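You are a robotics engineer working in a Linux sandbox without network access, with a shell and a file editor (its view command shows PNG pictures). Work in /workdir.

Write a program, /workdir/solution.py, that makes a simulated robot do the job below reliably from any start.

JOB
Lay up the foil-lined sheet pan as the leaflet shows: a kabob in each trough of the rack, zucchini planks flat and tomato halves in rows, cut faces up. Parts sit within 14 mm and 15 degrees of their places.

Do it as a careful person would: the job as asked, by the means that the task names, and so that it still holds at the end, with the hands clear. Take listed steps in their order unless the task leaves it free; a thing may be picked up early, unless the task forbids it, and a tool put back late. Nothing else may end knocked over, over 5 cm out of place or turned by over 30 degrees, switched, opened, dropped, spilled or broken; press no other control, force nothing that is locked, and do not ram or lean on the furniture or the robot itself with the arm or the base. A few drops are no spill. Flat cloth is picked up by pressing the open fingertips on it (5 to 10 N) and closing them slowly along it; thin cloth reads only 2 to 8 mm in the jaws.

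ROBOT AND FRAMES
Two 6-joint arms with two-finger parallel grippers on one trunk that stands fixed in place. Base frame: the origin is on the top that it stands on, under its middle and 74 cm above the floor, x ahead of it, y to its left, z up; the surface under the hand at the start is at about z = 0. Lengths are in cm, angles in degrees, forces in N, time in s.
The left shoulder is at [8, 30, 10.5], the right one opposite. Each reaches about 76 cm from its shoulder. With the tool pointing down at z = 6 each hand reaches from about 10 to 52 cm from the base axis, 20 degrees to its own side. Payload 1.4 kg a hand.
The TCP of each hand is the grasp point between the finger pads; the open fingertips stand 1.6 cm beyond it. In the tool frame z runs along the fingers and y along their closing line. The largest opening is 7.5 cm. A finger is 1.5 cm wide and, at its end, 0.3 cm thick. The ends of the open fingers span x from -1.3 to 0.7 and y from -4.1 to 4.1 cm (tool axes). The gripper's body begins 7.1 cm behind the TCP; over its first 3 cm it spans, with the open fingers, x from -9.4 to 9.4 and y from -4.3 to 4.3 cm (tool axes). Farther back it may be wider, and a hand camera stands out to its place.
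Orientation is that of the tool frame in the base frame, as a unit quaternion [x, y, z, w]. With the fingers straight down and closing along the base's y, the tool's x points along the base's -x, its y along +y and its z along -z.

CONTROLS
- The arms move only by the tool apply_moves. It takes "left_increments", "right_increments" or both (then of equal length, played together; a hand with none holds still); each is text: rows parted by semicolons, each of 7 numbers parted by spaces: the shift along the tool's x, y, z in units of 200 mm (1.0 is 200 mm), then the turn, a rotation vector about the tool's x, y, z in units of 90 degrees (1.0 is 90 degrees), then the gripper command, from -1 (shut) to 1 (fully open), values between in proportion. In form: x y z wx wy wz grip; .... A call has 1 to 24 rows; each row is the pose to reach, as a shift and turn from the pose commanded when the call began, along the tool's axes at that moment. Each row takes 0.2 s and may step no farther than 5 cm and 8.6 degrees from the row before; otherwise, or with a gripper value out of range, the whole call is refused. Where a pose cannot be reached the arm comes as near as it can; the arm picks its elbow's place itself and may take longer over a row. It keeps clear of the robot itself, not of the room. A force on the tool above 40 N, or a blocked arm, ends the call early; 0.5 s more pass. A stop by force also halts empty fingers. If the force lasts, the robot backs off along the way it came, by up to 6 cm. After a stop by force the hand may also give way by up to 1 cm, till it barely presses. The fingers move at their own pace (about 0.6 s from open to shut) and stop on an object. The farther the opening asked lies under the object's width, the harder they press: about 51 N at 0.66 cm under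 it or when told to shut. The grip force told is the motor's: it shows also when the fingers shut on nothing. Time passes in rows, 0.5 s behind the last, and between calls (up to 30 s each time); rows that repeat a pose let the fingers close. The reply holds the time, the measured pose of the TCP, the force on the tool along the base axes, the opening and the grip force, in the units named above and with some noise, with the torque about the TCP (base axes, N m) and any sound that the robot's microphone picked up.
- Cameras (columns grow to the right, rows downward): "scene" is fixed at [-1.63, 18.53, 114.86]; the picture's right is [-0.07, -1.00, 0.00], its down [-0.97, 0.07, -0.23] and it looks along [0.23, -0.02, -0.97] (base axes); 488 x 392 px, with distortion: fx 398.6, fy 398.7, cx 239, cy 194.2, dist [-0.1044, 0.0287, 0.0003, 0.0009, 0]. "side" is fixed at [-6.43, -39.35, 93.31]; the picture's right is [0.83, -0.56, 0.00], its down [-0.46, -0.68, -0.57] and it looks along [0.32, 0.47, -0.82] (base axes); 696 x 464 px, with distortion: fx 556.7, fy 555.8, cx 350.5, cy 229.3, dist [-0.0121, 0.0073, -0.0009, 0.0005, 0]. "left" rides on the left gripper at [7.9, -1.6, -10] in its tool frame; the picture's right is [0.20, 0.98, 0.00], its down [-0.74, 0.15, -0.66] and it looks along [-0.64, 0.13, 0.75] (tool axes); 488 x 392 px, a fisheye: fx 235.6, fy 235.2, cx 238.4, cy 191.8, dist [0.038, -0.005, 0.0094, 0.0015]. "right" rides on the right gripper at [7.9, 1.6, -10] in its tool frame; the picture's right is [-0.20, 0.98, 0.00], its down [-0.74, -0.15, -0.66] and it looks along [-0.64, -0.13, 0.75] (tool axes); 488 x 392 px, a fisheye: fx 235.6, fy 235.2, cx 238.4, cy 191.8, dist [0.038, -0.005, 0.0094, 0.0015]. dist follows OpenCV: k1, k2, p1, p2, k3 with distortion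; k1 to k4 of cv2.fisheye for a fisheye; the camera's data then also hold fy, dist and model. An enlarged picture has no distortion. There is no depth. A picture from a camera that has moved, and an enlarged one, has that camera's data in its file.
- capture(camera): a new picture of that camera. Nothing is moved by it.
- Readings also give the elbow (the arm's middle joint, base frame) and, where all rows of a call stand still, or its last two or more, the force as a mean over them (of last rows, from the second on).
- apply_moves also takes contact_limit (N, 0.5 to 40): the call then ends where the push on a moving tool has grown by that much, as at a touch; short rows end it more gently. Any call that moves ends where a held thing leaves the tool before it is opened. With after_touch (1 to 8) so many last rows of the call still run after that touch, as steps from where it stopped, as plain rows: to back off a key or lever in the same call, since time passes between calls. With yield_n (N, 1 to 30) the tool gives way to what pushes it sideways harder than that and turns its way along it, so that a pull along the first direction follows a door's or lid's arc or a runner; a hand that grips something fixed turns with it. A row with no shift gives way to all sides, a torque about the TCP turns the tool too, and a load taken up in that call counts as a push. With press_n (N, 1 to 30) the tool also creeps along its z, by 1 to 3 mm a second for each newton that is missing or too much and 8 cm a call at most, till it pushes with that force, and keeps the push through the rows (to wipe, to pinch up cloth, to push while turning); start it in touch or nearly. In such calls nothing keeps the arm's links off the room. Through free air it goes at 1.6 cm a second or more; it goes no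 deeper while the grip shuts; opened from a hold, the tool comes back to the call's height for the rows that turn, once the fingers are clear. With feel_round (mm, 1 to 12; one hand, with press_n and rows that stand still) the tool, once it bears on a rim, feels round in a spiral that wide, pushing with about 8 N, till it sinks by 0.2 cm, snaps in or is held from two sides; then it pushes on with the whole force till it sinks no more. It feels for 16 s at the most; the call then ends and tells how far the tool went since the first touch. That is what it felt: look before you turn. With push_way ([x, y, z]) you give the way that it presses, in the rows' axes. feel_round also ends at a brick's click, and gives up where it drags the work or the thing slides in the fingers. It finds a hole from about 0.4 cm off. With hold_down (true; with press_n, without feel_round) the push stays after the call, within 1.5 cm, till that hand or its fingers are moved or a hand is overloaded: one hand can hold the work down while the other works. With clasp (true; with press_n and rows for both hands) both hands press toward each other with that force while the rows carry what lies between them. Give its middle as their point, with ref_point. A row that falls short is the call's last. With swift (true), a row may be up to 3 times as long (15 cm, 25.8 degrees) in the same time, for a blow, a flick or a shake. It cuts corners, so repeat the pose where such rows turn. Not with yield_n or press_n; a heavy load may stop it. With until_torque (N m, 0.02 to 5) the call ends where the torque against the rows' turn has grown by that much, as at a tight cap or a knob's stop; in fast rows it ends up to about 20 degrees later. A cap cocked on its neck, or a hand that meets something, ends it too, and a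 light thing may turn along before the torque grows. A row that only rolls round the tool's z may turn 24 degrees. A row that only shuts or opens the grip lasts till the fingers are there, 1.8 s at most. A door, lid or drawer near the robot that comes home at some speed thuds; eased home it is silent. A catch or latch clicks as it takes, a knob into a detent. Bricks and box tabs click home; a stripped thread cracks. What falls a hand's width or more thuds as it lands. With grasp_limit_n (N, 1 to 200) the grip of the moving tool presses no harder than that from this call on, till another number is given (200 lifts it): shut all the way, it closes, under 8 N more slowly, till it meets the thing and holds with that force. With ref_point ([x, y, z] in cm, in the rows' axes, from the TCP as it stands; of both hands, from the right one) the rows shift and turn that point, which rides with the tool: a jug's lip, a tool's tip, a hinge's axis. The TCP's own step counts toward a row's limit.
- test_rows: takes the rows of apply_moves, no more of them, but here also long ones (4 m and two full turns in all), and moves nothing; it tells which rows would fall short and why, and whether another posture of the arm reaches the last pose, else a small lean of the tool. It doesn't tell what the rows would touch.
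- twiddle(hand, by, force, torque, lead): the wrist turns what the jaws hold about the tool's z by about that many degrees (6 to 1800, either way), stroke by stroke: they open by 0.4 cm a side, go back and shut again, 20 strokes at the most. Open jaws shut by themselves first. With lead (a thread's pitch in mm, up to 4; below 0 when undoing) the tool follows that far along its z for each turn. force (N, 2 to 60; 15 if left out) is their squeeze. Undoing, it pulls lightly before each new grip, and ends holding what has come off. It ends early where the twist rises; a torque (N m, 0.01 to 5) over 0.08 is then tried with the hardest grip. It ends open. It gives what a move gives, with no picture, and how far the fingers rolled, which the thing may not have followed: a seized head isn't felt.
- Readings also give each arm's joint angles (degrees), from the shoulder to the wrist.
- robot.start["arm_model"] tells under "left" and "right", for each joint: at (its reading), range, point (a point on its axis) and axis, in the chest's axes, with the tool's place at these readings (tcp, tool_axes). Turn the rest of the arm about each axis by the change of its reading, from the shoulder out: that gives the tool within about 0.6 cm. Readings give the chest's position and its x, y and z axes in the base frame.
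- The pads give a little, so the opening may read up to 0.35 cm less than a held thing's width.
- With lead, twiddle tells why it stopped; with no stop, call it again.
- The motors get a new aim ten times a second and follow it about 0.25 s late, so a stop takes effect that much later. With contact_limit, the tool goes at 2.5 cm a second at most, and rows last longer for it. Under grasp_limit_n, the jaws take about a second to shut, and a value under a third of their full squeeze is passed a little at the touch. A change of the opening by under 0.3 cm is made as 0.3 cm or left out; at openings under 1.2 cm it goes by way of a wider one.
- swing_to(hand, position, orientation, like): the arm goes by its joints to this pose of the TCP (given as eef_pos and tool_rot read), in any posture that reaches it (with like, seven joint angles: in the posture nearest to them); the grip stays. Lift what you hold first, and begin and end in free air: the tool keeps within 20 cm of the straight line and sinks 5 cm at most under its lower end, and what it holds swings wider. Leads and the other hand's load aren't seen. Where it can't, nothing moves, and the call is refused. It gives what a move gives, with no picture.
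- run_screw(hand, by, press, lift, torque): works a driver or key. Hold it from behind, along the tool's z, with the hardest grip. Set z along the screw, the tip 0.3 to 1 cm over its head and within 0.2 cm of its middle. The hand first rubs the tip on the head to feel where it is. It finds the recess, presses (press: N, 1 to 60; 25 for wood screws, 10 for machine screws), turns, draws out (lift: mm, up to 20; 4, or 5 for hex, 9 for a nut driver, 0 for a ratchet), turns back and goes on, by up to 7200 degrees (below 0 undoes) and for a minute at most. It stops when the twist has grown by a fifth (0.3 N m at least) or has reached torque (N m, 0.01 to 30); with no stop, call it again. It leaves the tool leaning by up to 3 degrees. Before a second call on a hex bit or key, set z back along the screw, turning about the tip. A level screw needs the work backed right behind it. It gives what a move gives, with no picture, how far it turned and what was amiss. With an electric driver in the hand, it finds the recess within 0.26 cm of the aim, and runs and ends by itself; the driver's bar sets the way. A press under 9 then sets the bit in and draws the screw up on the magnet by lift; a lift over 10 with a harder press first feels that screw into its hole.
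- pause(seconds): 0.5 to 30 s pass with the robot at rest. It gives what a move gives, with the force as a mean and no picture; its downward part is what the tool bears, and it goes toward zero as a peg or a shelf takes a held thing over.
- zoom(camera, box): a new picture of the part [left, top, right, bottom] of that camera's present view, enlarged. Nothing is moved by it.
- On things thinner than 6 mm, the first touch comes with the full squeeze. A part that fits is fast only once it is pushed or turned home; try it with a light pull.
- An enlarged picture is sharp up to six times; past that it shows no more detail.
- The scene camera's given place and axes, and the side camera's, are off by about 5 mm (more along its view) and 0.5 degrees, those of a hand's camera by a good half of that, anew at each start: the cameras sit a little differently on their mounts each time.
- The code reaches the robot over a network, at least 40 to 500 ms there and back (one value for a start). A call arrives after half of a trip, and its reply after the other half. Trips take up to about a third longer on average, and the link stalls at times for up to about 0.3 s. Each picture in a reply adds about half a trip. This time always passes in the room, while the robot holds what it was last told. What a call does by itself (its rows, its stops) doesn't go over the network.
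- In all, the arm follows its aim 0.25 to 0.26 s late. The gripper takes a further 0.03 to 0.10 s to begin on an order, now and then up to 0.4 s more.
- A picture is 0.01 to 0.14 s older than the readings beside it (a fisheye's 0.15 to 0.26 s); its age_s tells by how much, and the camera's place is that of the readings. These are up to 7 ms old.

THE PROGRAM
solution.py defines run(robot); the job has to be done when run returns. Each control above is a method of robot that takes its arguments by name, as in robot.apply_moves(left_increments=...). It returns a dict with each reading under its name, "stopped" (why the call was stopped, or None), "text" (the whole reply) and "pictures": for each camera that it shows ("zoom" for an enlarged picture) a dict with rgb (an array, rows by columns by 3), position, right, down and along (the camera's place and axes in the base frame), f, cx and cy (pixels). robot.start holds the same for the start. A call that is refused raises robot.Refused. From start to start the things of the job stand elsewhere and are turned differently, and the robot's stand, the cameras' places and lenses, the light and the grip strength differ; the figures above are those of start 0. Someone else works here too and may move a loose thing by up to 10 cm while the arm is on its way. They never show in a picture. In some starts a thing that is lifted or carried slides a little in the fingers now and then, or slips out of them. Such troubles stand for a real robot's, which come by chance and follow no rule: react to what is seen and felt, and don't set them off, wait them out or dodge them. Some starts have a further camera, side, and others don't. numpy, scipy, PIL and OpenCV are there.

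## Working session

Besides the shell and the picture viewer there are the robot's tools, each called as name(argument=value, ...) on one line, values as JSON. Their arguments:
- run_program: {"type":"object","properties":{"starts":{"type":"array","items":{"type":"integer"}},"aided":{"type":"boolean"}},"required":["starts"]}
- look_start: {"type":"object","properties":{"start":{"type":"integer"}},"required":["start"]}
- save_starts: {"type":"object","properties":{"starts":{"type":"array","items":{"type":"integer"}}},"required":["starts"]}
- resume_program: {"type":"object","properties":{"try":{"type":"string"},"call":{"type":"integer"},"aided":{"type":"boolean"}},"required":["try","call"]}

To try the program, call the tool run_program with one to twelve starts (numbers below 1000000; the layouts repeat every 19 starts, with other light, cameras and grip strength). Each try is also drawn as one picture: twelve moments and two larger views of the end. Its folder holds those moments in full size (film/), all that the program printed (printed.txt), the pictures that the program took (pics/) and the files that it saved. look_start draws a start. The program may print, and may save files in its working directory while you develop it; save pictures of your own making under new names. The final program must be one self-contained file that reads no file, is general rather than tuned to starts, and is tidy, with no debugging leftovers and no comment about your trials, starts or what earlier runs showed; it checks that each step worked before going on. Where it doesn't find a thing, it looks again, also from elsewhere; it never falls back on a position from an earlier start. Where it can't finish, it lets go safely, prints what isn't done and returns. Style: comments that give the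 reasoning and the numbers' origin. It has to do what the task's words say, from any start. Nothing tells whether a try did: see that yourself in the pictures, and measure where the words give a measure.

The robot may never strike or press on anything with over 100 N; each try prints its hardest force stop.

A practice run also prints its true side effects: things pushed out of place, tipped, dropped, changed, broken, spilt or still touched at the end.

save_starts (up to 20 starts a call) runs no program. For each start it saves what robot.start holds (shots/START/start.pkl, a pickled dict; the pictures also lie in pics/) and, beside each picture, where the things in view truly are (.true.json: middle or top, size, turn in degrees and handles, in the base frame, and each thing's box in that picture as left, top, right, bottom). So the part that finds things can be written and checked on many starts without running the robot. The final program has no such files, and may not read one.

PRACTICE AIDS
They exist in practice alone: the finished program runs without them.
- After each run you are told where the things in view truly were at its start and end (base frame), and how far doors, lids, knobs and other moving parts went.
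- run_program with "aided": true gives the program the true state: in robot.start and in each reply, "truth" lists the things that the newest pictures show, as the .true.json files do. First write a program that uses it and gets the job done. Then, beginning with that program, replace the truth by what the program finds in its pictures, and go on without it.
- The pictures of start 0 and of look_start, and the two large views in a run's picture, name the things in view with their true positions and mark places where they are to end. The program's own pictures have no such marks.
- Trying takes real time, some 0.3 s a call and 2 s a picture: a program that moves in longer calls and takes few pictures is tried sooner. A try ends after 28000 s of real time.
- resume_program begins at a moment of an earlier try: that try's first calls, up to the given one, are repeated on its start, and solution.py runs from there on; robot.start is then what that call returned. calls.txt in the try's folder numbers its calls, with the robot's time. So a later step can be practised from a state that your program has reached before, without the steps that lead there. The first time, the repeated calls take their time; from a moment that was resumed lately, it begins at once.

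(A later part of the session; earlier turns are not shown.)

View /workdir/v/m.png

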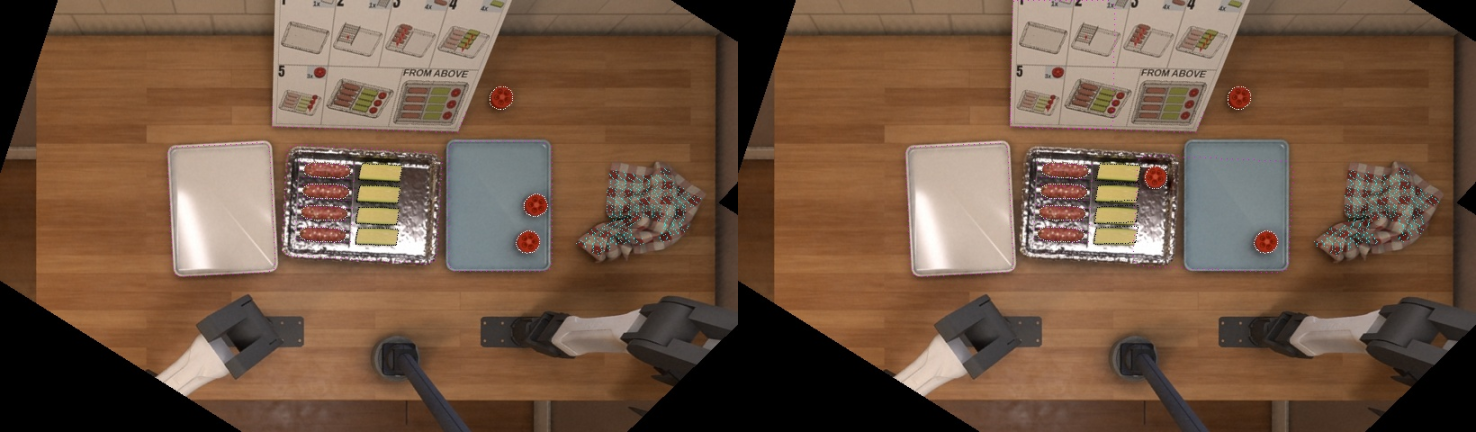

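```bash
cd /workdir && ls runs/020_start1/pics | head -20; ls runs/020_start1/pics | wc -l; ls runs; ls shots/1 shots/1/pics; cat truth.py mont.py
```

```text
000_left.json
000_left.png
000_right.json
000_right.png
000_scene.json
000_scene.png
000_side.json
000_side.png
007_zoom.json
007_zoom.png
008_zoom.json
008_zoom.png
009_zoom.json
009_zoom.png
010_zoom.json
010_zoom.png
011_zoom.json
011_zoom.png
012_zoom.json
012_zoom.png
464
002_start12
002_start2
003_start12
003_start8
004_start12
005_start14
006_start14
006_start2
006_start6
007_start14
008_start14
010_start14
011_start0
011_start14
011_start6
012_start14
013_start14
014_start14
015_start14
016_start14
017_start14
018_start14
019_start14
020_start1
020_start3
020_start4
shots/1:
pics
start.pkl

shots/1/pics:
000_left.json
000_left.png
000_left.true.json
000_right.json
000_right.png
000_right.true.json
000_scene.json
000_scene.png
000_scene.true.json
000_side.json
000_side.png
000_side.true.json
import json,glob,pickle
def things(d):
    seen=[]
    for f in sorted(glob.glob(d+'/pics/000_*.true.json')):
        for t in json.load(open(f))['things']:
            if not any(s['name']==t['name'] and s['centre']==t['centre'] for s in seen): seen.append(t)
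    return seen
if __name__=='__main__':
    for i in range(19):
        s=pickle.load(open(f'shots/{i}/start.pkl','rb'))
        print('==',i,list(s['pictures']),s['pictures']['scene']['position'],s['pictures']['scene']['f'],s['left_eef_pos'],s['right_eef_pos'], s['pictures']['side']['position'] if 'side' in s['pictures'] else '')
        T=things(f'shots/{i}')
        for n in sorted(set(t['name'] for t in T)):
            if 'towel' in n: continue
            L=[t for t in T if t['name']==n]
            print('  ',n[-9:],L[0].get('size'),' | '.join('%s %s %s y%d%s'%(*t['centre'],t.get('yaw',0),' t%d'%t['tilt'] if t.get('tilt') else '') for t in L))
import sys,cv2,numpy as np
def mont(ims,cols,out,scale=1):
    ims=[cv2.imread(i) if isinstance(i,str) else i for i in ims]
    if scale!=1: ims=[cv2.resize(i,None,fx=scale,fy=scale,interpolation=cv2.INTER_CUBIC if scale>1 else cv2.INTER_AREA) for i in ims]
    h=max(i.shape[0] for i in ims);w=max(i.shape[1] for i in ims)
    rows=(len(ims)+cols-1)//cols
    M=np.zeros((rows*h,cols*w,3),np.uint8)
    for k,i in enumerate(ims):
        M[k//cols*h:k//cols*h+i.shape[0],k%cols*w:k%cols*w+i.shape[1]]=i
    cv2.imwrite(out,M)
if __name__=='__main__':
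    mont(sys.argv[4:],int(sys.argv[1]),sys.argv[3],float(sys.argv[2]))
```

```bash
cd /workdir
cat > g1.py <<'E'
def run(robot):
    out=open('log.txt','w')
    def j(w,rows=1,**k):
        r=robot.apply_moves(right_increments='; '.join('0 0 0 0 0 0 %.5f'%(2*x/7.5-1) for x in (w if isinstance(w,list) else [w]*rows)),**k)
        return r
    def s(r): return '%.2f/%.1f%s'%(r['right_grip_width'],r['right_gripper_force'],'!' if r['stopped'] else '')
    first=True
    for name,seq in (('A',[3.5]),('B',[4.0,3.5]),('C',[3.9,3.5]),('D',[[5.2,4.7,4.3,3.9,3.5]]),('E',[4.3,3.5]),('F',[3.3])):
        for rep in range(4):
            line=[s(j(7.5)),s(j(5.7))]
            for w in seq:
                r=j(w);line.append(s(r))
                if r['stopped'] and first: print(r['text'],file=out);first=False
            line.append(s(robot.pause(seconds=.5)))
            print(name,*line,file=out,flush=True)
E
cp g1.py solution.py
```

```text
(no output)
```

resume_program(try="020_start3", call=312)

```text
start 3: the program ran to its end; ended at 737 s after 108 calls; force stops 0; side effects: pan plank is still touched; picture: runs/021_start3/film.png
truly, at the start (base frame, cm): foil-lined sheet pan middle [39.1, -3.2, 1.2], turned -1.0 degrees; kabob rack middle [29.7, 29.7, 1.7], turned -3.0 degrees; shaped beef kabob middle [41.2, 48.5, 1.5], turned 115.0 degrees; zucchini plank middle [11.2, -7.9, 0.9], turned -73.0 degrees; shaped beef kabob middle [43.5, 31.7, 1.9], turned -5.0 degrees; zucchini plank middle [33.9, -27.7, 1.3], turned -147.0 degrees; shaped beef kabob middle [43.8, 26.3, 1.9], turned -1.0 degrees; zucchini plank middle [42.7, -29.2, 1.3], turned -88.0 degrees; shaped beef kabob middle [42.9, 20.9, 1.9], turned -5.0 degrees; zucchini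 plank middle [49.3, -28.4, 1.3], turned -95.0 degrees; tomato half middle [30.9, -39.5, 1.6], turned -90.0 degrees; tomato half middle [30.3, -47.0, 1.3], turned -118.0 degrees; tomato half middle [59.1, -30.4, 1.2], turned -170.0 degrees; vegetable platter middle [39.4, -33.5, 0.6], turned -90.0 degrees; meat platter middle [36.5, 29.4, 0.6], turned -93.0 degrees; leaflet middle [66.4, -4.8, 13.3], turned -91.0 degrees
truly, at the end (base frame, cm): foil-lined sheet pan middle [39.1, -3.2, 1.2], turned -1.0 degrees; kabob rack middle [39.3, 4.7, 1.7], turned -90.0 degrees; shaped beef kabob middle [32.0, 4.9, 2.8], turned -90.0 degrees; zucchini plank middle [11.2, -7.9, 0.9], turned -73.0 degrees; shaped beef kabob middle [36.9, 4.7, 2.8], turned -90.0 degrees; zucchini plank middle [33.9, -27.7, 1.3], turned -147.0 degrees; shaped beef kabob middle [41.7, 4.8, 2.8], turned -90.0 degrees; zucchini plank middle [42.7, -29.2, 1.3], turned -88.0 degrees; shaped beef kabob middle [46.6, 4.7, 2.9], turned -90.0 degrees; zucchini plank middle [49.3, -28.4, 1.3], turned -95.0 degrees; tomato half middle [30.9, -39.5, 1.6], turned -90.0 degrees; tomato half middle [30.3, -47.2, 1.2], turned -115.0 degrees; tomato half middle [59.1, -30.4, 1.2], turned -170.0 degrees; vegetable platter middle [39.4, -33.5, 0.6], turned -90.0 degrees; leaflet middle [66.4, -4.8, 13.3], turned -91.0 degrees; checked tea towel middle [35.6, -64.0, 1.8], its own corners [[32.6, -56.0, 0.1], [26.8, -61.8, 1.8], [42.5, -74.5, 0.1], [49.5, -59.7, 0.1]], 33% lying open
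```

```bash
cd /workdir && cat runs/021*/log.txt | cut -c1-200
```

```text
time_s: 589.6
left_eef_pos: [-5.16, 47.1, 13.52]
left_tool_rot: [0.898, -0.44, 0.014, -0.006]
left_wrist_force: [0.5, 0.3, -0.4]
left_mean force: [-0.35, 0.02, 0.23]
left_torque: [-0.02, 0.06, 0.02]
left_grip_width: 7.45
left_gripper_force: 0.0
left_joint angles: [-124.9, -4.3, 0.0, 106.7, 78.7, 88.7, 3.0]
left_elbow: [5.99, 30.01, 36.81]
right_eef_pos: [49.45, -28.54, 2.39]
right_tool_rot: [-0.68, 0.725, 0.079, 0.074]
right_wrist_force: [0.0, 0.3, 3.4]
right_mean force: [-0.66, 0.14, 0.47]
right_torque: [0.01, -0.03, -0.01]
right_grip_width: 3.31
right_gripper_force: 43.9
right_joint angles: [2.8, 39.4, 0.0, 73.3, 66.7, 77.6, -83.4]
right_elbow: [24.71, -29.08, 30.89]
right joints allow a turn about the tool's z of: [210.0, -30.0]
chest position: [0.02, -0.01, 10.52]
chest axes: [[1.0, 0.0, 0.0], [0.0, 1.0, 0.0], [0.0, 0.0, 1.0]]
stopped in row 1 (right hand): the held thing left the tool; the commanded pose is now the measured one
A 7.49/0.1 5.70/0.0 3.31/43.9! 3.31/44.0
A 7.49/0.0 5.70/0.2 3.53/9.1! 3.53/9.1
A 7.49/0.0 5.70/0.1 3.31/45.3! 3.31/45.2
A 7.49/0.1 5.70/0.0 3.31/45.1! 3.31/44.4
B 7.45/0.0 5.66/0.0 3.95/0.1 3.57/6.5 3.57/6.5
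B 7.49/0.0 5.66/0.1 3.95/0.1 3.57/5.3 3.57/6.2
B 7.49/0.1 5.66/0.0 3.95/0.0 3.57/5.7 3.57/5.8
B 7.49/0.1 5.66/0.0 3.99/0.1 3.31/45.4! 3.31/45.0
C 7.49/0.0 5.70/0.0 3.91/0.0 3.53/8.5 3.53/8.7
C 7.49/0.0 5.70/0.0 3.91/0.1 3.31/44.8! 3.31/44.7
C 7.49/0.0 5.70/0.2 3.91/0.0 3.31/44.4! 3.31/44.7
C 7.49/0.0 5.70/0.0 3.91/0.1 3.31/44.7! 3.31/44.9
D 7.49/0.0 5.70/0.1 3.31/44.5! 3.31/44.4
D 7.45/0.1 5.66/0.0 3.57/6.2 3.57/5.9
D 7.49/0.0 5.66/0.1 3.57/6.4 3.57/5.9
D 7.49/0.2 5.66/0.0 3.57/5.9 3.57/6.0
E 7.49/0.1 5.66/0.1 4.29/0.1 3.31/44.4! 3.31/45.4
E 7.49/0.1 5.70/0.1 4.29/0.0 3.31/44.4! 3.31/43.9
E 7.49/0.0 5.70/0.0 4.29/0.0 3.53/8.9 3.53/8.9
E 7.49/0.1 5.70/0.0 4.29/0.1 3.53/9.2 3.53/9.3
F 7.49/0.2 5.70/0.1 3.46/17.6 3.46/17.7
F 7.45/0.1 5.74/0.2 3.46/14.8 3.46/14.3
F 7.45/0.1 5.66/0.0 3.46/16.0 3.46/16.2
F 7.45/0.2 5.74/0.1 3.46/13.9 3.46/13.9
```

```bash
cd /workdir && cat > g2.py <<'E'
def run(robot):
    out=open('log.txt','w')
    def j(w,dz=0,**k):
        return robot.apply_moves(right_increments='0 0 %.5f 0 0 0 %.5f'%(dz/20,2*w/7.5-1),**k)
    def s(r): return '%.2f/%.1f%s'%(r['right_grip_width'],r['right_gripper_force'],'!' if r['stopped'] else '')
    for name,w,dz,k in (('shift',3.5,.03,{}),('shift2',3.5,.12,{}),('3.4',3.4,0,{}),('lim12',3.5,0,{'grasp_limit_n':12}),('lim6',3.5,0,{'grasp_limit_n':6}),('lim30',3.4,0,{'grasp_limit_n':30})):
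        res=[]
        for rep in range(7):
            j(7.5);a=j(5.7,-dz)
            r=j(w,dz,**k)
            res.append('%.2f>%s>%s t%.1f'%(a['right_grip_width'],s(r),s(robot.pause(seconds=.5)),r['time_s']-a['time_s']))
        print(name,*res,file=out,flush=True)
E
cp g2.py solution.py
```

```text
(no output)
```

resume_program(try="020_start3", call=312)

```text
start 3: the program ran to its end; ended at 846 s after 168 calls; force stops 0; side effects: pan plank is still touched; picture: runs/022_start3/film.png
truly, at the start (base frame, cm): foil-lined sheet pan middle [39.1, -3.2, 1.2], turned -1.0 degrees; kabob rack middle [29.7, 29.7, 1.7], turned -3.0 degrees; shaped beef kabob middle [41.2, 48.5, 1.5], turned 115.0 degrees; zucchini plank middle [11.2, -7.9, 0.9], turned -73.0 degrees; shaped beef kabob middle [43.5, 31.7, 1.9], turned -5.0 degrees; zucchini plank middle [33.9, -27.7, 1.3], turned -147.0 degrees; shaped beef kabob middle [43.8, 26.3, 1.9], turned -1.0 degrees; zucchini plank middle [42.7, -29.2, 1.3], turned -88.0 degrees; shaped beef kabob middle [42.9, 20.9, 1.9], turned -5.0 degrees; zucchini plank middle [49.3, -28.4, 1.3], turned -95.0 degrees; tomato half middle [30.9, -39.5, 1.6], turned -90.0 degrees; tomato half middle [30.3, -47.0, 1.3], turned -118.0 degrees; tomato half middle [59.1, -30.4, 1.2], turned -170.0 degrees; vegetable platter middle [39.4, -33.5, 0.6], turned -90.0 degrees; meat platter middle [36.5, 29.4, 0.6], turned -93.0 degrees; leaflet middle [66.4, -4.8, 13.3], turned -91.0 degrees
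truly, at the end (base frame, cm): foil-lined sheet pan middle [39.1, -3.2, 1.2], turned -1.0 degrees; kabob rack middle [39.3, 4.7, 1.7], turned -90.0 degrees; shaped beef kabob middle [32.0, 4.9, 2.8], turned -90.0 degrees; zucchini plank middle [11.2, -7.9, 0.9], turned -73.0 degrees; shaped beef kabob middle [36.9, 4.7, 2.8], turned -90.0 degrees; zucchini plank middle [33.9, -27.7, 1.3], turned -147.0 degrees; shaped beef kabob middle [41.7, 4.8, 2.8], turned -90.0 degrees; zucchini plank middle [42.7, -29.2, 1.3], turned -88.0 degrees; shaped beef kabob middle [46.6, 4.7, 2.9], turned -90.0 degrees; zucchini plank middle [49.2, -28.4, 1.3], turned -95.0 degrees; tomato half middle [30.9, -39.5, 1.6], turned -90.0 degrees; tomato half middle [30.3, -47.2, 1.2], turned -115.0 degrees; tomato half middle [59.1, -30.4, 1.2], turned -170.0 degrees; vegetable platter middle [39.4, -33.5, 0.6], turned -90.0 degrees; leaflet middle [66.4, -4.8, 13.3], turned -91.0 degrees; checked tea towel middle [35.6, -64.0, 1.8], its own corners [[32.6, -56.0, 0.1], [26.8, -61.8, 1.8], [42.5, -74.5, 0.1], [49.5, -59.7, 0.1]], 33% lying open
```

```bash
cd /workdir && ls runs | tail -2; cat runs/022*/log.txt | cut -c1-260
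```

```text
021_start3
022_start3
shift 5.70>3.31/45.0!>3.31/44.0 t1.7 5.70>3.53/9.8!>3.53/9.0 t1.7 5.70>3.31/44.8!>3.31/45.4 t1.4 5.70>3.31/44.8!>3.31/45.0 t1.4 5.66>3.57/5.8>3.57/6.2 t1.4 5.66>3.57/5.8>3.57/6.2 t1.3 5.66>3.57/5.8>3.57/6.1 t1.4
shift2 5.66>3.57/6.2>3.57/5.3 t1.6 5.66>3.57/4.6>3.57/5.2 t1.1 5.66>3.34/43.9!>3.34/44.8 t1.9 5.70>3.38/45.5>3.34/44.3 t1.1 5.66>3.57/5.8>3.57/6.1 t1.6 5.66>3.57/5.5>3.57/5.5 t1.6 5.66>3.57/5.6>3.57/5.6 t1.1
3.4 5.66>3.31/47.9!>3.31/48.2 t1.8 5.70>3.46/10.2>3.46/10.6 t1.5 5.66>3.46/11.4>3.46/11.3 t1.3 5.66>3.46/10.6>3.46/10.3 t1.2 5.66>3.50/7.5>3.50/8.2 t1.3 5.70>3.31/47.5!>3.31/47.7 t1.5 5.70>3.46/10.5>3.46/11.9 t1.5
lim12 5.66>3.31/43.8>3.31/43.6 t2.2 5.70>3.50/9.6!>3.50/10.2 t2.7 5.66>3.50/24.2>3.31/42.7 t2.0 5.74>3.50/7.3!>3.50/7.5 t2.5 5.70>3.34/44.4>3.31/44.6 t2.3 5.66>3.50/9.0>3.31/43.5 t2.1 5.70>3.31/43.3!>3.31/43.4 t2.5
lim6 5.59>3.50/7.3!>3.50/7.1 t2.6 5.70>3.57/4.0>3.57/4.1 t2.3 5.59>3.57/4.9>3.57/5.1 t2.1 5.55>3.50/7.5!>3.50/7.8 t2.5 5.70>3.57/3.9>3.57/4.1 t2.3 5.59>3.50/7.7!>3.50/7.5 t2.6 5.70>3.57/4.2>3.57/3.8 t2.3
lim30 5.59>3.46/11.3>3.46/11.0 t1.8 5.66>3.46/10.9>3.46/11.4 t2.1 5.70>3.46/10.9>3.46/11.1 t1.9 5.70>3.46/11.5>3.50/8.3 t1.8 5.70>3.34/48.8>3.27/47.3 t1.9 5.70>3.46/11.6>3.46/11.0 t1.6 5.66>3.46/11.7>3.46/11.6 t2.1
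```

```bash
cd /workdir && cat > g3.py <<'E'
def run(robot):
    out=open('log.txt','w')
    def j(w,dz=0,rows=1,**k):
        return robot.apply_moves(right_increments='; '.join(['0 0 %.5f 0 0 0 %.5f'%(dz/20,2*w/7.5-1)]*rows),**k)
    def s(r): return '%.2f/%.1f%s'%(r['right_grip_width'],r['right_gripper_force'],'!' if r['stopped'] else '')
    for w,n in ((4.6,8),(4.5,20),(4.4,12),(4.3,6)):
        res=[]
        for rep in range(n):
            j(7.5);a=j(6.6)
            r=j(w)
            res.append('%s>%s>%s'%(s(r),s(j(w,0,6)),s(robot.pause(seconds=1))))
        print(w,*res,file=out,flush=True)
    j(7.5)
E
cp g3.py solution.py
```

```text
(no output)
```

resume_program(try="020_start3", call=919)

```text
start 3: the program ran to its end; ended at 2138 s after 231 calls; force stops 0; side effects: pan tomato broken; picture: runs/023_start3/film.png
truly, at the start (base frame, cm): foil-lined sheet pan middle [39.1, -3.2, 1.2], turned -1.0 degrees; kabob rack middle [29.7, 29.7, 1.7], turned -3.0 degrees; shaped beef kabob middle [41.2, 48.5, 1.5], turned 115.0 degrees; zucchini plank middle [11.2, -7.9, 0.9], turned -73.0 degrees; shaped beef kabob middle [43.5, 31.7, 1.9], turned -5.0 degrees; zucchini plank middle [33.9, -27.7, 1.3], turned -147.0 degrees; shaped beef kabob middle [43.8, 26.3, 1.9], turned -1.0 degrees; zucchini plank middle [42.7, -29.2, 1.3], turned -88.0 degrees; shaped beef kabob middle [42.9, 20.9, 1.9], turned -5.0 degrees; zucchini plank middle [49.3, -28.4, 1.3], turned -95.0 degrees; tomato half middle [30.9, -39.5, 1.6], turned -90.0 degrees; tomato half middle [30.3, -47.0, 1.3], turned -118.0 degrees; tomato half middle [59.1, -30.4, 1.2], turned -170.0 degrees; vegetable platter middle [39.4, -33.5, 0.6], turned -90.0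 degrees; meat platter middle [36.5, 29.4, 0.6], turned -93.0 degrees; leaflet middle [66.4, -4.8, 13.3], turned -91.0 degrees
truly, at the end (base frame, cm): foil-lined sheet pan middle [39.1, -3.2, 1.2], turned -1.0 degrees; kabob rack middle [39.3, 4.7, 1.7], turned -90.0 degrees; shaped beef kabob middle [32.0, 4.9, 2.8], turned -90.0 degrees; zucchini plank middle [36.9, -7.0, 1.3], turned -91.0 degrees; shaped beef kabob middle [36.9, 4.7, 2.8], turned -90.0 degrees; zucchini plank middle [46.6, -7.1, 1.3], turned -91.0 degrees; shaped beef kabob middle [41.7, 4.8, 2.8], turned -90.0 degrees; zucchini plank middle [41.8, -7.2, 1.3], turned -91.0 degrees; shaped beef kabob middle [46.6, 4.7, 2.9], turned -90.0 degrees; zucchini plank middle [32.5, -6.9, 1.3], turned -90.0 degrees; tomato half middle [30.9, -39.6, 1.6], turned -90.0 degrees; tomato half middle [30.3, -47.2, 1.2], turned -115.0 degrees; tomato half middle [59.1, -30.4, 1.2], turned -170.0 degrees; vegetable platter middle [39.4, -33.5, 0.6], turned -90.0 degrees; checked tea towel middle [35.6, -64.0, 1.8], its own corners [[32.6, -56.0, 0.1], [26.8, -61.8, 1.8], [42.5, -74.5, 0.1], [49.5, -59.7, 0.1]], 33% lying open
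```

```bash
cd /workdir && ls runs | tail -1; cat runs/023*/log.txt
```

```text
023_start3
4.6 4.60/2.0!>4.60/1.6>4.60/1.4 4.48/4.7!>4.48/3.6>4.48/3.9 4.60/0.6!>4.60/0.1>4.60/0.1 4.60/0.1>4.60/0.1>4.60/0.0 4.60/0.0>4.60/0.1>4.60/0.1 4.60/0.0>4.60/0.0>4.60/0.0 4.60/0.1>4.60/0.1>4.60/0.1 4.60/0.1>4.60/0.1>4.60/0.0
4.5 4.48/0.1>4.48/0.1>4.48/0.0 4.48/0.0>4.48/0.1>4.48/0.1 4.48/0.1>4.48/0.0>4.48/0.1 4.48/0.0>4.48/0.0>4.48/0.0 4.48/0.1>4.48/0.0>4.48/0.0 4.48/0.1>4.48/0.2>4.48/0.0 4.48/0.1>4.48/0.0>4.48/0.1 4.48/0.1>4.48/0.0>4.48/0.1 4.48/0.0>4.48/0.1>4.48/0.0 4.48/0.1>4.48/0.1>4.48/0.0 4.48/0.0>4.48/0.0>4.48/0.1 4.48/0.0>4.48/0.0>4.48/0.0 4.48/0.1>4.48/0.1>4.48/0.0 4.48/0.1>4.48/0.1>4.48/0.1 4.48/0.0>4.48/0.1>4.48/0.0 4.48/0.0>4.48/0.1>4.48/0.0 4.48/0.1>4.48/0.0>4.48/0.0 4.48/0.1>4.48/0.0>4.48/0.0 4.48/0.0>4.48/0.1>4.48/0.0 4.48/0.0>4.48/0.1>4.48/0.0
4.4 4.41/0.1>4.41/0.1>4.41/0.0 4.41/0.1>4.41/0.0>4.41/0.0 4.41/0.1>4.41/0.1>4.41/0.0 4.41/0.1>4.41/0.1>4.41/0.0 4.41/0.0>4.41/0.0>4.41/0.0 4.41/0.1>4.41/0.1>4.41/0.1 4.41/0.0>4.41/0.0>4.41/0.0 4.41/0.0>4.41/0.0>4.41/0.1 4.41/0.0>4.41/0.1>4.41/0.1 4.41/0.1>4.41/0.1>4.41/0.1 4.41/0.0>4.41/0.0>4.41/0.1 4.41/0.0>4.41/0.1>4.41/0.2
4.3 4.29/0.4>4.29/0.3>4.29/0.3 4.29/0.8>4.29/0.3>4.29/0.5 4.29/0.3>4.29/0.1>4.29/0.4 4.29/0.3>4.29/0.2>4.29/0.6 4.29/0.5>4.29/0.4>4.29/0.5 4.29/0.1>4.29/0.3>4.29/0.6
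```

```bash
cd /workdir && for r in 012 013 014 015 016 017 018 019; do d=runs/${r}_start14; echo "=== $r"; grep -v '^\s*$' $d/solution.py | tail -14 | cut -c1-200; cat $d/printed.txt $d/log.txt 2>/dev/null | head -14 | cut -c1-330; done
```

```text
=== 012
def run(robot):
    def mv(g,n=1,**k):
        return robot.apply_moves(right_increments='; '.join(['0 0 0 0 0 0 %f'%g]*n),**k)
    def s(r): return '%.2f/%.1f'%(r['right_grip_width'],r['right_gripper_force'])
    for L in (1,2,3):
        for i in range(5):
            mv(2*(5.6+.07*i)/7.5-1)
            out=[s(mv(-1,1,grasp_limit_n=L))]
            for k in range(3): out.append(s(mv(-1,3)))
            print(L,*out)
    r=mv(.6);print(r['text'])
1 4.72/0.8 4.72/1.5 4.72/0.6 4.72/0.8
1 4.49/7.7 4.42/4.9 4.43/4.7 4.43/5.2
1 4.57/2.1 4.57/2.6 4.57/2.0 4.57/2.1
1 4.54/2.7 4.54/3.0 4.54/2.6 4.54/2.5
1 4.58/2.1 4.58/2.4 4.58/1.5 4.58/2.6
2 4.61/1.7 4.61/1.9 4.61/1.7 4.61/2.1
2 4.49/3.2 4.50/3.3 4.50/3.8 4.50/3.5
2 4.42/5.2 4.42/5.3 4.42/4.7 4.42/5.5
2 4.56/2.4 4.56/2.6 4.56/2.8 4.56/2.4
2 4.60/2.0 4.60/1.6 4.60/1.9 4.60/2.4
3 4.37/8.4 4.18/6.2 4.18/5.9 4.18/5.7
3 4.01/16.4 4.04/6.0 4.04/6.5 4.04/6.3
3 4.18/2.3 4.19/2.3 4.19/2.2 4.18/2.3
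3 4.22/1.9 4.22/1.9 4.22/2.1 4.22/1.8
=== 013
def run(robot):
    def mv(ws,**k):
        return robot.apply_moves(right_increments='; '.join('0 0 0 0 0 0 %f'%(2*w/7.5-1) for w in ws),**k)
    def s(r): return '%.2f/%.1f'%(r['right_grip_width'],r['right_gripper_force'])
    for L in (200,5):
        for aim in (4.9,4.8,4.7,4.6,4.55,4.5,4.45,4.45,4.45,4.4):
            t=mv([5.6],grasp_limit_n=L)['time_s']
            r=mv([aim+.35,aim+.35,aim,aim]);out=[s(r),round(r['time_s']-t,1)]
            out.append(s(mv([aim]*2)))
            print(L,aim,*out)
    print('reclose')
    for aim in (4.7,4.6,4.5,4.45,4.55,4.45):
        r=mv([aim+.5,aim+.5,aim,aim],grasp_limit_n=200);print(aim,s(r),s(mv([aim]*2)))
    mv([6])
200 4.9 4.90/0.0 1.5 4.90/0.0
200 4.8 4.80/0.0 1.4 4.81/0.2
200 4.7 4.72/0.5 1.7 4.72/0.3
200 4.6 4.46/4.8 1.6 4.46/3.8
200 4.55 4.60/2.1 1.6 4.60/2.3
200 4.5 4.56/3.2 2.4 4.56/2.5
200 4.45 4.46/4.6 1.7 4.46/4.8
200 4.45 4.45/4.4 1.7 4.45/5.4
200 4.45 4.45/5.1 1.4 4.46/4.6
200 4.4 4.45/4.8 2.0 4.45/4.2
5 4.9 4.94/0.0 1.5 4.94/0.0
5 4.8 4.76/0.4 1.5 4.76/0.0
5 4.7 4.54/3.2 1.7 4.54/3.1
5 4.6 4.46/5.0 1.6 4.46/4.8
=== 014
def run(robot):
    def mv(ws,**k):
        return robot.apply_moves(left_increments='; '.join('0 0 0 0 0 0 %f'%(2*w/7.5-1) for w in ws),**k)
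    def s(r): return '%.2f'%(r['left_grip_width'])
    for L in (200,5):
      for n in (1,3):
        out=[]
        for d in (.05,.1,.14,.17,.2,.25,.29,.32,.36,.4,.5,.6,.7,1.):
            r0=mv([6.5],grasp_limit_n=L);r0=mv([5.5])
            r=mv([5.5-d]*n);out.append('%.2f:%s>%s,%s'%(5.5-d,s(r0),s(r),s(mv([5.5-d]))))
        print(L,n,*out)
200 1 5.45:5.50>5.50,5.50 5.40:5.50>5.50,5.50 5.36:5.50>5.50,5.50 5.33:5.50>5.50,5.50 5.30:5.50>5.18,5.18 5.25:5.50>5.18,5.18 5.21:5.50>5.18,5.18 5.18:5.50>5.18,5.18 5.14:5.50>5.09,5.09 5.10:5.50>5.09,5.09 5.00:5.50>4.99,4.99 4.90:5.50>4.90,4.90 4.80:5.50>4.79,4.79 4.50:5.50>4.49,4.49
200 3 5.45:5.50>5.50,5.50 5.40:5.50>5.50,5.50 5.36:5.50>5.50,5.50 5.33:5.50>5.50,5.50 5.30:5.50>5.18,5.18 5.25:5.50>5.18,5.18 5.21:5.50>5.18,5.18 5.18:5.50>5.18,5.18 5.14:5.50>5.09,5.09 5.10:5.50>5.09,5.09 5.00:5.50>4.99,4.99 4.90:5.50>4.90,4.90 4.80:5.50>4.79,4.79 4.50:5.50>4.49,4.49
5 1 5.45:5.50>5.50,5.50 5.40:5.59>5.18,5.50 5.36:5.50>5.50,5.50 5.33:5.50>5.39,5.39 5.30:5.59>5.18,5.18 5.25:5.50>5.18,5.18 5.21:5.50>5.09,5.09 5.18:5.62>5.30,5.30 5.14:5.51>5.21,5.21 5.10:5.51>5.11,5.11 5.00:5.51>5.11,5.11 4.90:5.51>4.81,4.81 4.80:5.51>4.93,4.93 4.50:5.53>4.54,4.54
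5 3 5.45:5.63>5.33,5.33 5.40:5.53>5.53,5.53 5.36:5.53>5.42,5.42 5.33:5.53>5.42,5.42 5.30:5.53>5.14,5.14 5.25:5.53>5.14,5.14 5.21:5.53>5.14,5.14 5.18:5.53>5.14,5.14 5.14:5.63>5.23,5.23 5.10:5.53>5.14,5.14 5.00:5.63>4.93,4.93 4.90:5.53>4.82,4.82 4.80:5.53>4.82,4.82 4.50:5.63>4.63,4.63
=== 015
def run(robot):
    def mv(ws,**k):
        return robot.apply_moves(right_increments='; '.join('0 0 0 0 0 0 %f'%(2*w/7.5-1) for w in ws),**k)
    def s(r): return '%.2f/%.1f'%(r['right_grip_width'],r['right_gripper_force'])
    mv([7.5],grasp_limit_n=200)
    for w0,aim,n in ((6.6,4.6,6),(5.0,4.6,6),(6.6,4.5,12),(5.0,4.5,12),(4.9,4.5,12),(4.8,4.5,12)):
        out=[]
        for i in range(n):
            a=mv([w0])['right_grip_width'];r=mv([aim]);out.append(s(r)+(','+s(mv([aim]*3)) if i%4==0 else ''))
        print(w0,a,aim,*out)
    mv([6])
6.6 6.6 4.6 4.63/1.4,4.63/2.0 4.49/3.8 4.62/1.7 4.46/4.5 4.58/1.8,4.60/1.4 4.62/1.8
5.0 5.03 4.6 4.48/3.5,4.49/3.2 4.62/1.4 4.48/4.4 4.60/1.2 4.63/1.0,4.63/1.2 4.48/4.0
6.6 6.61 4.5 4.54/3.0,4.54/2.9 4.42/5.7 4.55/2.6 4.51/2.4 4.33/9.1,4.33/9.2 4.42/5.5 4.33/9.2 4.42/5.3 4.40/6.0,4.40/5.6 4.55/2.4 4.51/3.2 5.48/0.0
5.0 5.05 4.5 4.55/1.5,4.56/2.2 4.52/2.8 4.33/8.9 4.40/6.4 4.55/2.2,4.55/2.4 4.51/2.9 4.33/8.9 4.42/5.3 4.33/9.3,4.33/9.0 4.40/5.6 4.55/2.6 4.51/3.6
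4.9 4.93 4.5 4.33/9.2,4.33/9.0 4.40/5.8 4.55/2.2 4.51/2.8 4.33/8.9,4.33/9.3 4.42/5.6 4.40/6.0 4.55/3.0 4.51/3.0,4.51/3.4 4.52/3.0 4.33/9.1 4.42/5.6
4.8 4.82 4.5 4.40/6.4,4.40/6.4 4.55/2.8 4.49/3.7 4.48/3.9 4.54/3.0,4.54/2.7 4.42/6.0 4.34/8.7 4.42/5.1 4.51/3.2,4.51/3.5 4.33/9.3 4.42/5.6 4.40/6.4
=== 016
import numpy as np
def run(robot):
    def mv(ws,**k):
        return robot.apply_moves(left_increments='; '.join('0 0 0 0 0 0 %f'%(2*w/7.5-1) for w in ws),**k)
    rng=np.random.default_rng(0);out=[];t=mv([5.],grasp_limit_n=200)['time_s']
    for i in range(40):
        for w in (round(rng.uniform(4.8,5.6),2),round(rng.uniform(4.3,4.6),2)):
            r=mv([w]);out.append('%.2f>%.2f(%.1f)'%(w,r['left_grip_width'],r['time_s']-t));t=r['time_s']
    print(*out)
5.31>5.29(1.4) 4.38>4.39(1.0) 4.83>4.79(0.9) 4.30>4.30(1.1) 5.45>5.50(1.0) 4.57>4.58(1.1) 5.29>5.29(1.1) 4.52>4.49(0.8) 5.23>5.18(1.1) 4.58>4.58(1.0) 5.45>5.50(1.1) 4.30>4.30(1.0) 5.49>5.50(1.1) 4.31>4.30(1.0) 5.38>5.39(1.1) 4.35>4.39(1.0) 5.49>5.50(1.1) 4.46>4.49(1.4) 5.04>4.99(1.1) 4.43>4.39(1.0) 4.82>4.79(1.1) 4.34>4.30(1.1) 
=== 017
def run(robot):
    def mv(ws,**k):
        return robot.apply_moves(right_increments='; '.join('0 0 0 0 0 0 %f'%(2*w/7.5-1) for w in ws),**k)
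    def s(r): return '%.2f/%.1f'%(r['right_grip_width'],r['right_gripper_force'])
    mv([7.5],grasp_limit_n=200)
    for w0,aim,n in ((6.6,4.6,6),(5.0,4.6,6),(6.6,4.5,8),(5.5,4.5,8),(5.0,4.5,8),(4.9,4.5,8),(4.8,4.5,8),(5.4,4.4,6)):
        out=[]
        for i in range(n):
            mv([7.5]);a=mv([w0])['right_grip_width'];r=mv([aim]);out.append('%.2f>'%a+s(r))
        print(aim,*out)
    mv([6])
4.6 6.60>4.63/1.6 6.60>4.63/2.0 6.60>4.63/1.9 6.60>4.63/1.3 6.60>4.63/1.3 6.60>4.63/1.4
4.6 5.00>4.63/1.1 5.00>4.63/1.6 5.00>4.63/1.2 5.00>4.63/1.6 5.00>4.63/1.6 5.00>4.63/1.8
4.5 6.60>4.56/2.6 6.56>4.52/3.9 6.60>4.55/2.6 6.55>4.52/3.5 6.60>4.55/2.8 6.56>4.52/3.7 6.60>4.55/2.6 6.56>4.52/3.4
4.5 5.50>4.55/2.6 5.45>4.52/3.7 5.50>4.55/2.7 5.50>4.55/2.2 5.50>4.55/2.5 5.45>4.51/3.4 5.50>4.55/2.5 5.50>4.55/2.5
4.5 5.00>4.55/2.5 5.00>4.55/2.0 5.00>4.55/2.4 5.00>4.55/3.2 5.00>4.55/2.5 5.00>4.55/2.0 5.00>4.55/2.6 5.00>4.55/2.5
4.5 4.90>4.55/2.5 4.90>4.55/2.8 4.90>4.55/2.5 4.90>4.55/3.2 4.90>4.55/2.5 4.90>4.55/2.5 4.90>4.55/2.6 4.90>4.55/2.4
4.5 4.80>4.55/2.8 4.80>4.55/2.2 4.80>4.55/1.9 4.80>4.55/2.5 4.80>4.55/2.8 4.80>4.55/2.6 4.80>4.55/2.2 4.80>4.55/2.6
4.4 5.40>4.48/3.9 5.38>4.46/4.4 5.36>4.45/5.2 5.40>4.48/4.6 5.38>4.46/4.4 5.36>4.44/4.3
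=== 018
    def mv(ws,**k):
        return robot.apply_moves(left_increments='; '.join('0 0 0 0 0 0 %f'%(2*w/7.5-1) for w in ws),**k)
    def s(r): return '%.2f/%.1f'%(r['left_grip_width'],r['left_gripper_force'])
    mv([7.5],grasp_limit_n=200)
    W=3.1 if robot.start['left_eef_pos'][1]>40 else 3.7
    def g(aim):
        mv([7.5]);mv([W+1.5]);return s(mv([aim]))
    for d in (-.1,0,.1,.1,.1,.2,.2,.2,.3,.1,.4,.1,.5,.1,.6,.1,1,.1):
        print('%.1f:'%(W-d),g(W-d),end='  ')
    print()
    g(W-.1)
    for i in range(10):
        mv([W+.6]);a=mv([W+.2])['left_grip_width'];print('%.2f>'%a+s(mv([W-.1])),end=' ')
    mv([6])
3.2: 3.19/0.0  3.1: 3.10/0.5  3.0: 3.04/3.5  3.0: 3.04/3.1  3.0: 3.04/2.6  2.9: 2.99/6.1  2.9: 2.99/6.6  2.9: 2.99/6.9  2.8: 2.98/8.2  3.0: 3.05/2.5  2.7: 2.93/14.8  3.0: 3.05/2.6  2.6: 2.92/17.6  3.0: 3.04/3.0  2.5: 2.87/25.4  3.0: 3.05/3.0  2.1: 2.69/37.2  3.0: 3.00/0.2  
3.28>2.98/0.1 3.28>2.98/0.1 3.28>2.98/0.0 3.28>2.98/0.3 3.28>2.98/0.1 3.28>2.98/0.1 3.28>2.98/0.3 3.28>2.98/0.5 3.28>2.98/0.0 3.28>2.98/0.0 
=== 019
    def mv(ws,**k):
        return robot.apply_moves(left_increments='; '.join('0 0 0 0 0 0 %f'%(2*w/7.5-1) for w in ws),**k)
    def s(r): return '%.2f/%.1f'%(r['left_grip_width'],r['left_gripper_force'])
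    mv([7.5],grasp_limit_n=200)
    W=3.1 if robot.start['left_eef_pos'][1]>40 else 3.7
    def g(aim):
        mv([7.5]);mv([W+1.5]);return s(mv([aim]))
    for d in (-.1,0,.1,.1,.1,.2,.2,.2,.3,.1,.4,.1,.5,.1,.6,.1,1,.1):
        print('%.1f:'%(W-d),g(W-d),end='  ')
    print()
    g(W-.1)
    for i in range(10):
        mv([W+.6]);a=mv([W+.2])['left_grip_width'];print('%.2f>'%a+s(mv([W-.1])),end=' ')
    mv([6])
3.8: 3.80/0.0  3.7: 3.71/0.4  3.6: 3.64/2.3  3.6: 3.64/2.3  3.6: 3.64/1.8  3.5: 3.59/3.9  3.5: 3.58/5.1  3.5: 3.58/5.1  3.4: 3.53/7.9  3.6: 3.64/2.5  3.3: 3.49/10.4  3.6: 3.64/1.6  3.2: 3.44/14.6  3.6: 3.52/7.9  3.1: 3.40/19.3  3.6: 3.64/2.1  2.7: 3.25/31.4  3.6: 3.61/0.8  
3.91>3.61/0.6 3.91>3.62/0.3 3.92>3.62/0.0 3.92>3.62/0.3 3.92>3.62/0.0 3.92>3.62/0.0 3.94>3.62/0.1 3.94>3.62/0.2 3.94>3.62/0.1 3.94>3.62/0.0 
```

```bash
cd /workdir && cat > g4.py <<'E'
PLAN=((4.5,30,{}),(4.4,30,{}),(4.3,8,{}))
PRE=6.6
def run(robot):
    out=open('log.txt','w')
    def j(w,dz=0,rows=1,**k):
        return robot.apply_moves(right_increments='; '.join(['0 0 %.5f 0 0 0 %.5f'%(dz/20,2*w/7.5-1)]*rows),**k)
    def s(r): return '%d/%.0f%s'%(round(100*r['right_grip_width']),r['right_gripper_force'],'!' if r['stopped'] else '')
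    for w,n,k in PLAN:
        res=[]
        for rep in range(n):
            j(7.5,grasp_limit_n=200);a=j(PRE)
            r=j(w,**k);r2=j(w,0,4)
            res.append(s(r)+('>'+s(r2) if r2['stopped'] or abs(r2['right_gripper_force']-r['right_gripper_force'])>2 else ''))
        print(w,k,*res,file=out,flush=True)
    j(7.5)
E
cp g4.py solution.py
```

```text
(no output)
```

resume_program(try="020_start3", call=919)

```text
start 3: the program ran to its end; ended at 2158 s after 273 calls; force stops 0; side effects: none; picture: runs/024_start3/film.png
truly, at the start (base frame, cm): foil-lined sheet pan middle [39.1, -3.2, 1.2], turned -1.0 degrees; kabob rack middle [29.7, 29.7, 1.7], turned -3.0 degrees; shaped beef kabob middle [41.2, 48.5, 1.5], turned 115.0 degrees; zucchini plank middle [11.2, -7.9, 0.9], turned -73.0 degrees; shaped beef kabob middle [43.5, 31.7, 1.9], turned -5.0 degrees; zucchini plank middle [33.9, -27.7, 1.3], turned -147.0 degrees; shaped beef kabob middle [43.8, 26.3, 1.9], turned -1.0 degrees; zucchini plank middle [42.7, -29.2, 1.3], turned -88.0 degrees; shaped beef kabob middle [42.9, 20.9, 1.9], turned -5.0 degrees; zucchini plank middle [49.3, -28.4, 1.3], turned -95.0 degrees; tomato half middle [30.9, -39.5, 1.6], turned -90.0 degrees; tomato half middle [30.3, -47.0, 1.3], turned -118.0 degrees; tomato half middle [59.1, -30.4, 1.2], turned -170.0 degrees; vegetable platter middle [39.4, -33.5, 0.6], turned -90.0 degrees; meat platter middle [36.5, 29.4, 0.6], turned -93.0 degrees; leaflet middle [66.4, -4.8, 13.3], turned -91.0 degrees
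truly, at the end (base frame, cm): foil-lined sheet pan middle [39.1, -3.2, 1.2], turned -1.0 degrees; kabob rack middle [39.3, 4.7, 1.7], turned -90.0 degrees; shaped beef kabob middle [32.0, 4.9, 2.8], turned -90.0 degrees; zucchini plank middle [36.9, -7.0, 1.3], turned -91.0 degrees; shaped beef kabob middle [36.9, 4.7, 2.8], turned -90.0 degrees; zucchini plank middle [46.6, -7.1, 1.3], turned -91.0 degrees; shaped beef kabob middle [41.7, 4.8, 2.8], turned -90.0 degrees; zucchini plank middle [41.8, -7.2, 1.3], turned -91.0 degrees; shaped beef kabob middle [46.6, 4.7, 2.9], turned -90.0 degrees; zucchini plank middle [32.5, -6.9, 1.3], turned -90.0 degrees; tomato half middle [30.9, -39.6, 1.6], turned -90.0 degrees; tomato half middle [30.3, -47.2, 1.2], turned -115.0 degrees; tomato half middle [59.1, -30.4, 1.2], turned -170.0 degrees; vegetable platter middle [39.4, -33.5, 0.6], turned -90.0 degrees; checked tea towel middle [35.6, -64.0, 1.8], its own corners [[32.6, -56.0, 0.1], [26.8, -61.8, 1.8], [42.5, -74.5, 0.1], [49.5, -59.7, 0.1]], 33% lying open
```

```bash
cd /workdir && cat runs/024*/log.txt; sed -e 's/^PLAN=.*/PLAN=((3.6,12,{}),(3.3,24,{}),(3.2,16,{}),(0,12,{"grasp_limit_n":6}),(0,10,{"grasp_limit_n":2}),(0,10,{"grasp_limit_n":12}))/' -e 's/^PRE=.*/PRE=5.7/' g4.py > solution.py
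```

```text
4.5 {} 445/4! 452/3! 445/4! 452/4! 445/5! 445/4! 445/5! 445/5! 445/5! 445/5! 452/4! 445/6! 445/4! 452/3! 441/6! 445/5! 445/4! 452/3! 441/6! 445/4! 452/3! 445/4! 452/3! 445/5! 452/3! 441/6! 441/6! 445/5! 445/5! 445/5!
4.4 {} 437/7! 426/10 445/4 437/5! 433/6! 433/6! 437/5! 433/7! 433/6! 433/6! 433/7! 437/5! 429/8 437/5! 437/5! 433/6! 437/5! 433/7! 433/6! 433/6! 433/7! 433/7! 433/7 433/7! 433/7! 433/7! 433/6! 433/6! 433/7! 437/5!
4.3 {} 426/9! 426/10! 429/8! 418/10! 422/9! 426/7! 429/6! 426/7!
```

resume_program(try="020_start3", call=312)

```text
start 3: the program ran to its end; ended at 1134 s after 337 calls; force stops 0; side effects: none; picture: runs/025_start3/film.png
truly, at the start (base frame, cm): foil-lined sheet pan middle [39.1, -3.2, 1.2], turned -1.0 degrees; kabob rack middle [29.7, 29.7, 1.7], turned -3.0 degrees; shaped beef kabob middle [41.2, 48.5, 1.5], turned 115.0 degrees; zucchini plank middle [11.2, -7.9, 0.9], turned -73.0 degrees; shaped beef kabob middle [43.5, 31.7, 1.9], turned -5.0 degrees; zucchini plank middle [33.9, -27.7, 1.3], turned -147.0 degrees; shaped beef kabob middle [43.8, 26.3, 1.9], turned -1.0 degrees; zucchini plank middle [42.7, -29.2, 1.3], turned -88.0 degrees; shaped beef kabob middle [42.9, 20.9, 1.9], turned -5.0 degrees; zucchini plank middle [49.3, -28.4, 1.3], turned -95.0 degrees; tomato half middle [30.9, -39.5, 1.6], turned -90.0 degrees; tomato half middle [30.3, -47.0, 1.3], turned -118.0 degrees; tomato half middle [59.1, -30.4, 1.2], turned -170.0 degrees; vegetable platter middle [39.4, -33.5, 0.6], turned -90.0 degrees; meat platter middle [36.5, 29.4, 0.6], turned -93.0 degrees; leaflet middle [66.4, -4.8, 13.3], turned -91.0 degrees
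truly, at the end (base frame, cm): foil-lined sheet pan middle [39.1, -3.2, 1.2], turned -1.0 degrees; kabob rack middle [39.3, 4.7, 1.7], turned -90.0 degrees; shaped beef kabob middle [32.0, 4.9, 2.8], turned -90.0 degrees; zucchini plank middle [11.2, -7.9, 0.9], turned -73.0 degrees; shaped beef kabob middle [36.9, 4.7, 2.8], turned -90.0 degrees; zucchini plank middle [33.9, -27.7, 1.3], turned -147.0 degrees; shaped beef kabob middle [41.7, 4.8, 2.8], turned -90.0 degrees; zucchini plank middle [42.7, -29.2, 1.3], turned -88.0 degrees; shaped beef kabob middle [46.6, 4.7, 2.9], turned -90.0 degrees; zucchini plank middle [49.2, -28.3, 1.3], turned -95.0 degrees; tomato half middle [30.9, -39.5, 1.6], turned -90.0 degrees; tomato half middle [30.3, -47.2, 1.2], turned -115.0 degrees; tomato half middle [59.1, -30.4, 1.2], turned -170.0 degrees; vegetable platter middle [39.4, -33.5, 0.6], turned -90.0 degrees; leaflet middle [66.4, -4.8, 13.3], turned -91.0 degrees; checked tea towel middle [35.6, -64.0, 1.8], its own corners [[32.6, -56.0, 0.1], [26.8, -61.8, 1.8], [42.5, -74.5, 0.1], [49.5, -59.7, 0.1]], 33% lying open
```

```bash
cd /workdir && cat runs/025*/log.txt
```

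```text
3.6 {} 365/2 361/3 365/1>365/0! 361/4 365/1>361/3 353/8 353/8 365/1 361/4 365/2 365/1>361/4 365/1
3.3 {} 346/15 346/14 346/16 346/14 342/17 346/14 346/14 346/16 346/15 342/18 346/14 346/14 346/14 346/14 346/14 346/15 346/16 346/15 346/14 346/16 346/14 346/14 346/16 346/14
3.2 {} 338/25 338/22 338/21 342/22 338/22 338/22 342/22 338/22 342/22 338/23 342/22 338/22 338/23 338/21 342/22 338/22
0 {'grasp_limit_n': 6} 353/9 357/5 353/7 357/5 357/6 357/6 357/5 357/5 357/5 357/6 357/5 357/5
0 {'grasp_limit_n': 2} 357/6 357/5 357/6 357/6 357/6 357/6 357/6 357/5 357/6 357/6
0 {'grasp_limit_n': 12} 353/9 353/9 350/10 350/11 350/11 353/10 350/11 350/10 353/8 350/11
```

```bash
cd /workdir && sed -e 's/^PLAN=.*/PLAN=((4.2,40,{"grasp_limit_n":2}),(4.2,20,{"grasp_limit_n":1}),(0,30,{"grasp_limit_n":2}))/' g4.py > solution.py
```

```text
(no output)
```

resume_program(try="020_start3", call=919)

```text
start 3: the program ran to its end; ended at 2377 s after 361 calls; force stops 0; side effects: pan tomato broken; picture: runs/026_start3/film.png
truly, at the start (base frame, cm): foil-lined sheet pan middle [39.1, -3.2, 1.2], turned -1.0 degrees; kabob rack middle [29.7, 29.7, 1.7], turned -3.0 degrees; shaped beef kabob middle [41.2, 48.5, 1.5], turned 115.0 degrees; zucchini plank middle [11.2, -7.9, 0.9], turned -73.0 degrees; shaped beef kabob middle [43.5, 31.7, 1.9], turned -5.0 degrees; zucchini plank middle [33.9, -27.7, 1.3], turned -147.0 degrees; shaped beef kabob middle [43.8, 26.3, 1.9], turned -1.0 degrees; zucchini plank middle [42.7, -29.2, 1.3], turned -88.0 degrees; shaped beef kabob middle [42.9, 20.9, 1.9], turned -5.0 degrees; zucchini plank middle [49.3, -28.4, 1.3], turned -95.0 degrees; tomato half middle [30.9, -39.5, 1.6], turned -90.0 degrees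; tomato half middle [30.3, -47.0, 1.3], turned -118.0 degrees; tomato half middle [59.1, -30.4, 1.2], turned -170.0 degrees; vegetable platter middle [39.4, -33.5, 0.6], turned -90.0 degrees; meat platter middle [36.5, 29.4, 0.6], turned -93.0 degrees; leaflet middle [66.4, -4.8, 13.3], turned -91.0 degrees
truly, at the end (base frame, cm): foil-lined sheet pan middle [39.1, -3.2, 1.2], turned -1.0 degrees; kabob rack middle [39.3, 4.7, 1.7], turned -90.0 degrees; shaped beef kabob middle [32.0, 4.9, 2.8], turned -90.0 degrees; zucchini plank middle [36.9, -7.0, 1.3], turned -91.0 degrees; shaped beef kabob middle [36.9, 4.7, 2.8], turned -90.0 degrees; zucchini plank middle [46.6, -7.1, 1.3], turned -91.0 degrees; shaped beef kabob middle [41.7, 4.8, 2.8], turned -90.0 degrees; zucchini plank middle [41.8, -7.2, 1.3], turned -91.0 degrees; shaped beef kabob middle [46.6, 4.7, 2.9], turned -90.0 degrees; zucchini plank middle [32.5, -6.9, 1.3], turned -90.0 degrees; tomato half middle [31.0, -39.4, 1.6], turned -90.0 degrees; tomato half middle [30.3, -47.2, 1.2], turned -115.0 degrees; tomato half middle [59.1, -30.4, 1.2], turned -170.0 degrees; vegetable platter middle [39.4, -33.5, 0.6], turned -90.0 degrees; checked tea towel middle [35.6, -64.0, 1.8], its own corners [[32.6, -56.0, 0.1], [26.8, -61.8, 1.8], [42.5, -74.5, 0.1], [49.5, -59.7, 0.1]], 33% lying open
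```

```bash
cd /workdir && cat runs/026*/log.txt
```

```text
4.2 {'grasp_limit_n': 2} 441/7 445/6 441/6 441/5 445/6 441/6 441/5 456/3 441/5 441/5 441/4 441/6 441/5 456/3 452/3 441/5 456/3 441/6 441/6 441/5 441/6 441/6 441/5 441/5 441/5 441/5 441/6 445/6 441/6 456/3 441/5 456/3 441/6 441/5 441/5 441/5 441/5 441/5 441/6 441/5
4.2 {'grasp_limit_n': 1} 456/2 445/5 471/1 471/1 471/1 471/1 471/1 456/2 452/3 471/0 456/3 467/1 467/0 471/1 456/3 471/1 471/1 456/3 467/1 452/2
0 {'grasp_limit_n': 2} 441/5 445/5 441/6 441/6 441/5 441/5 441/6 441/5 445/6 445/6 441/5 456/3 437/6 445/3 445/2 445/2 426/7 414/2 414/2 414/3 422/2 414/3 414/3 426/2 414/2 414/2 414/3 414/2 414/2 414/3
```

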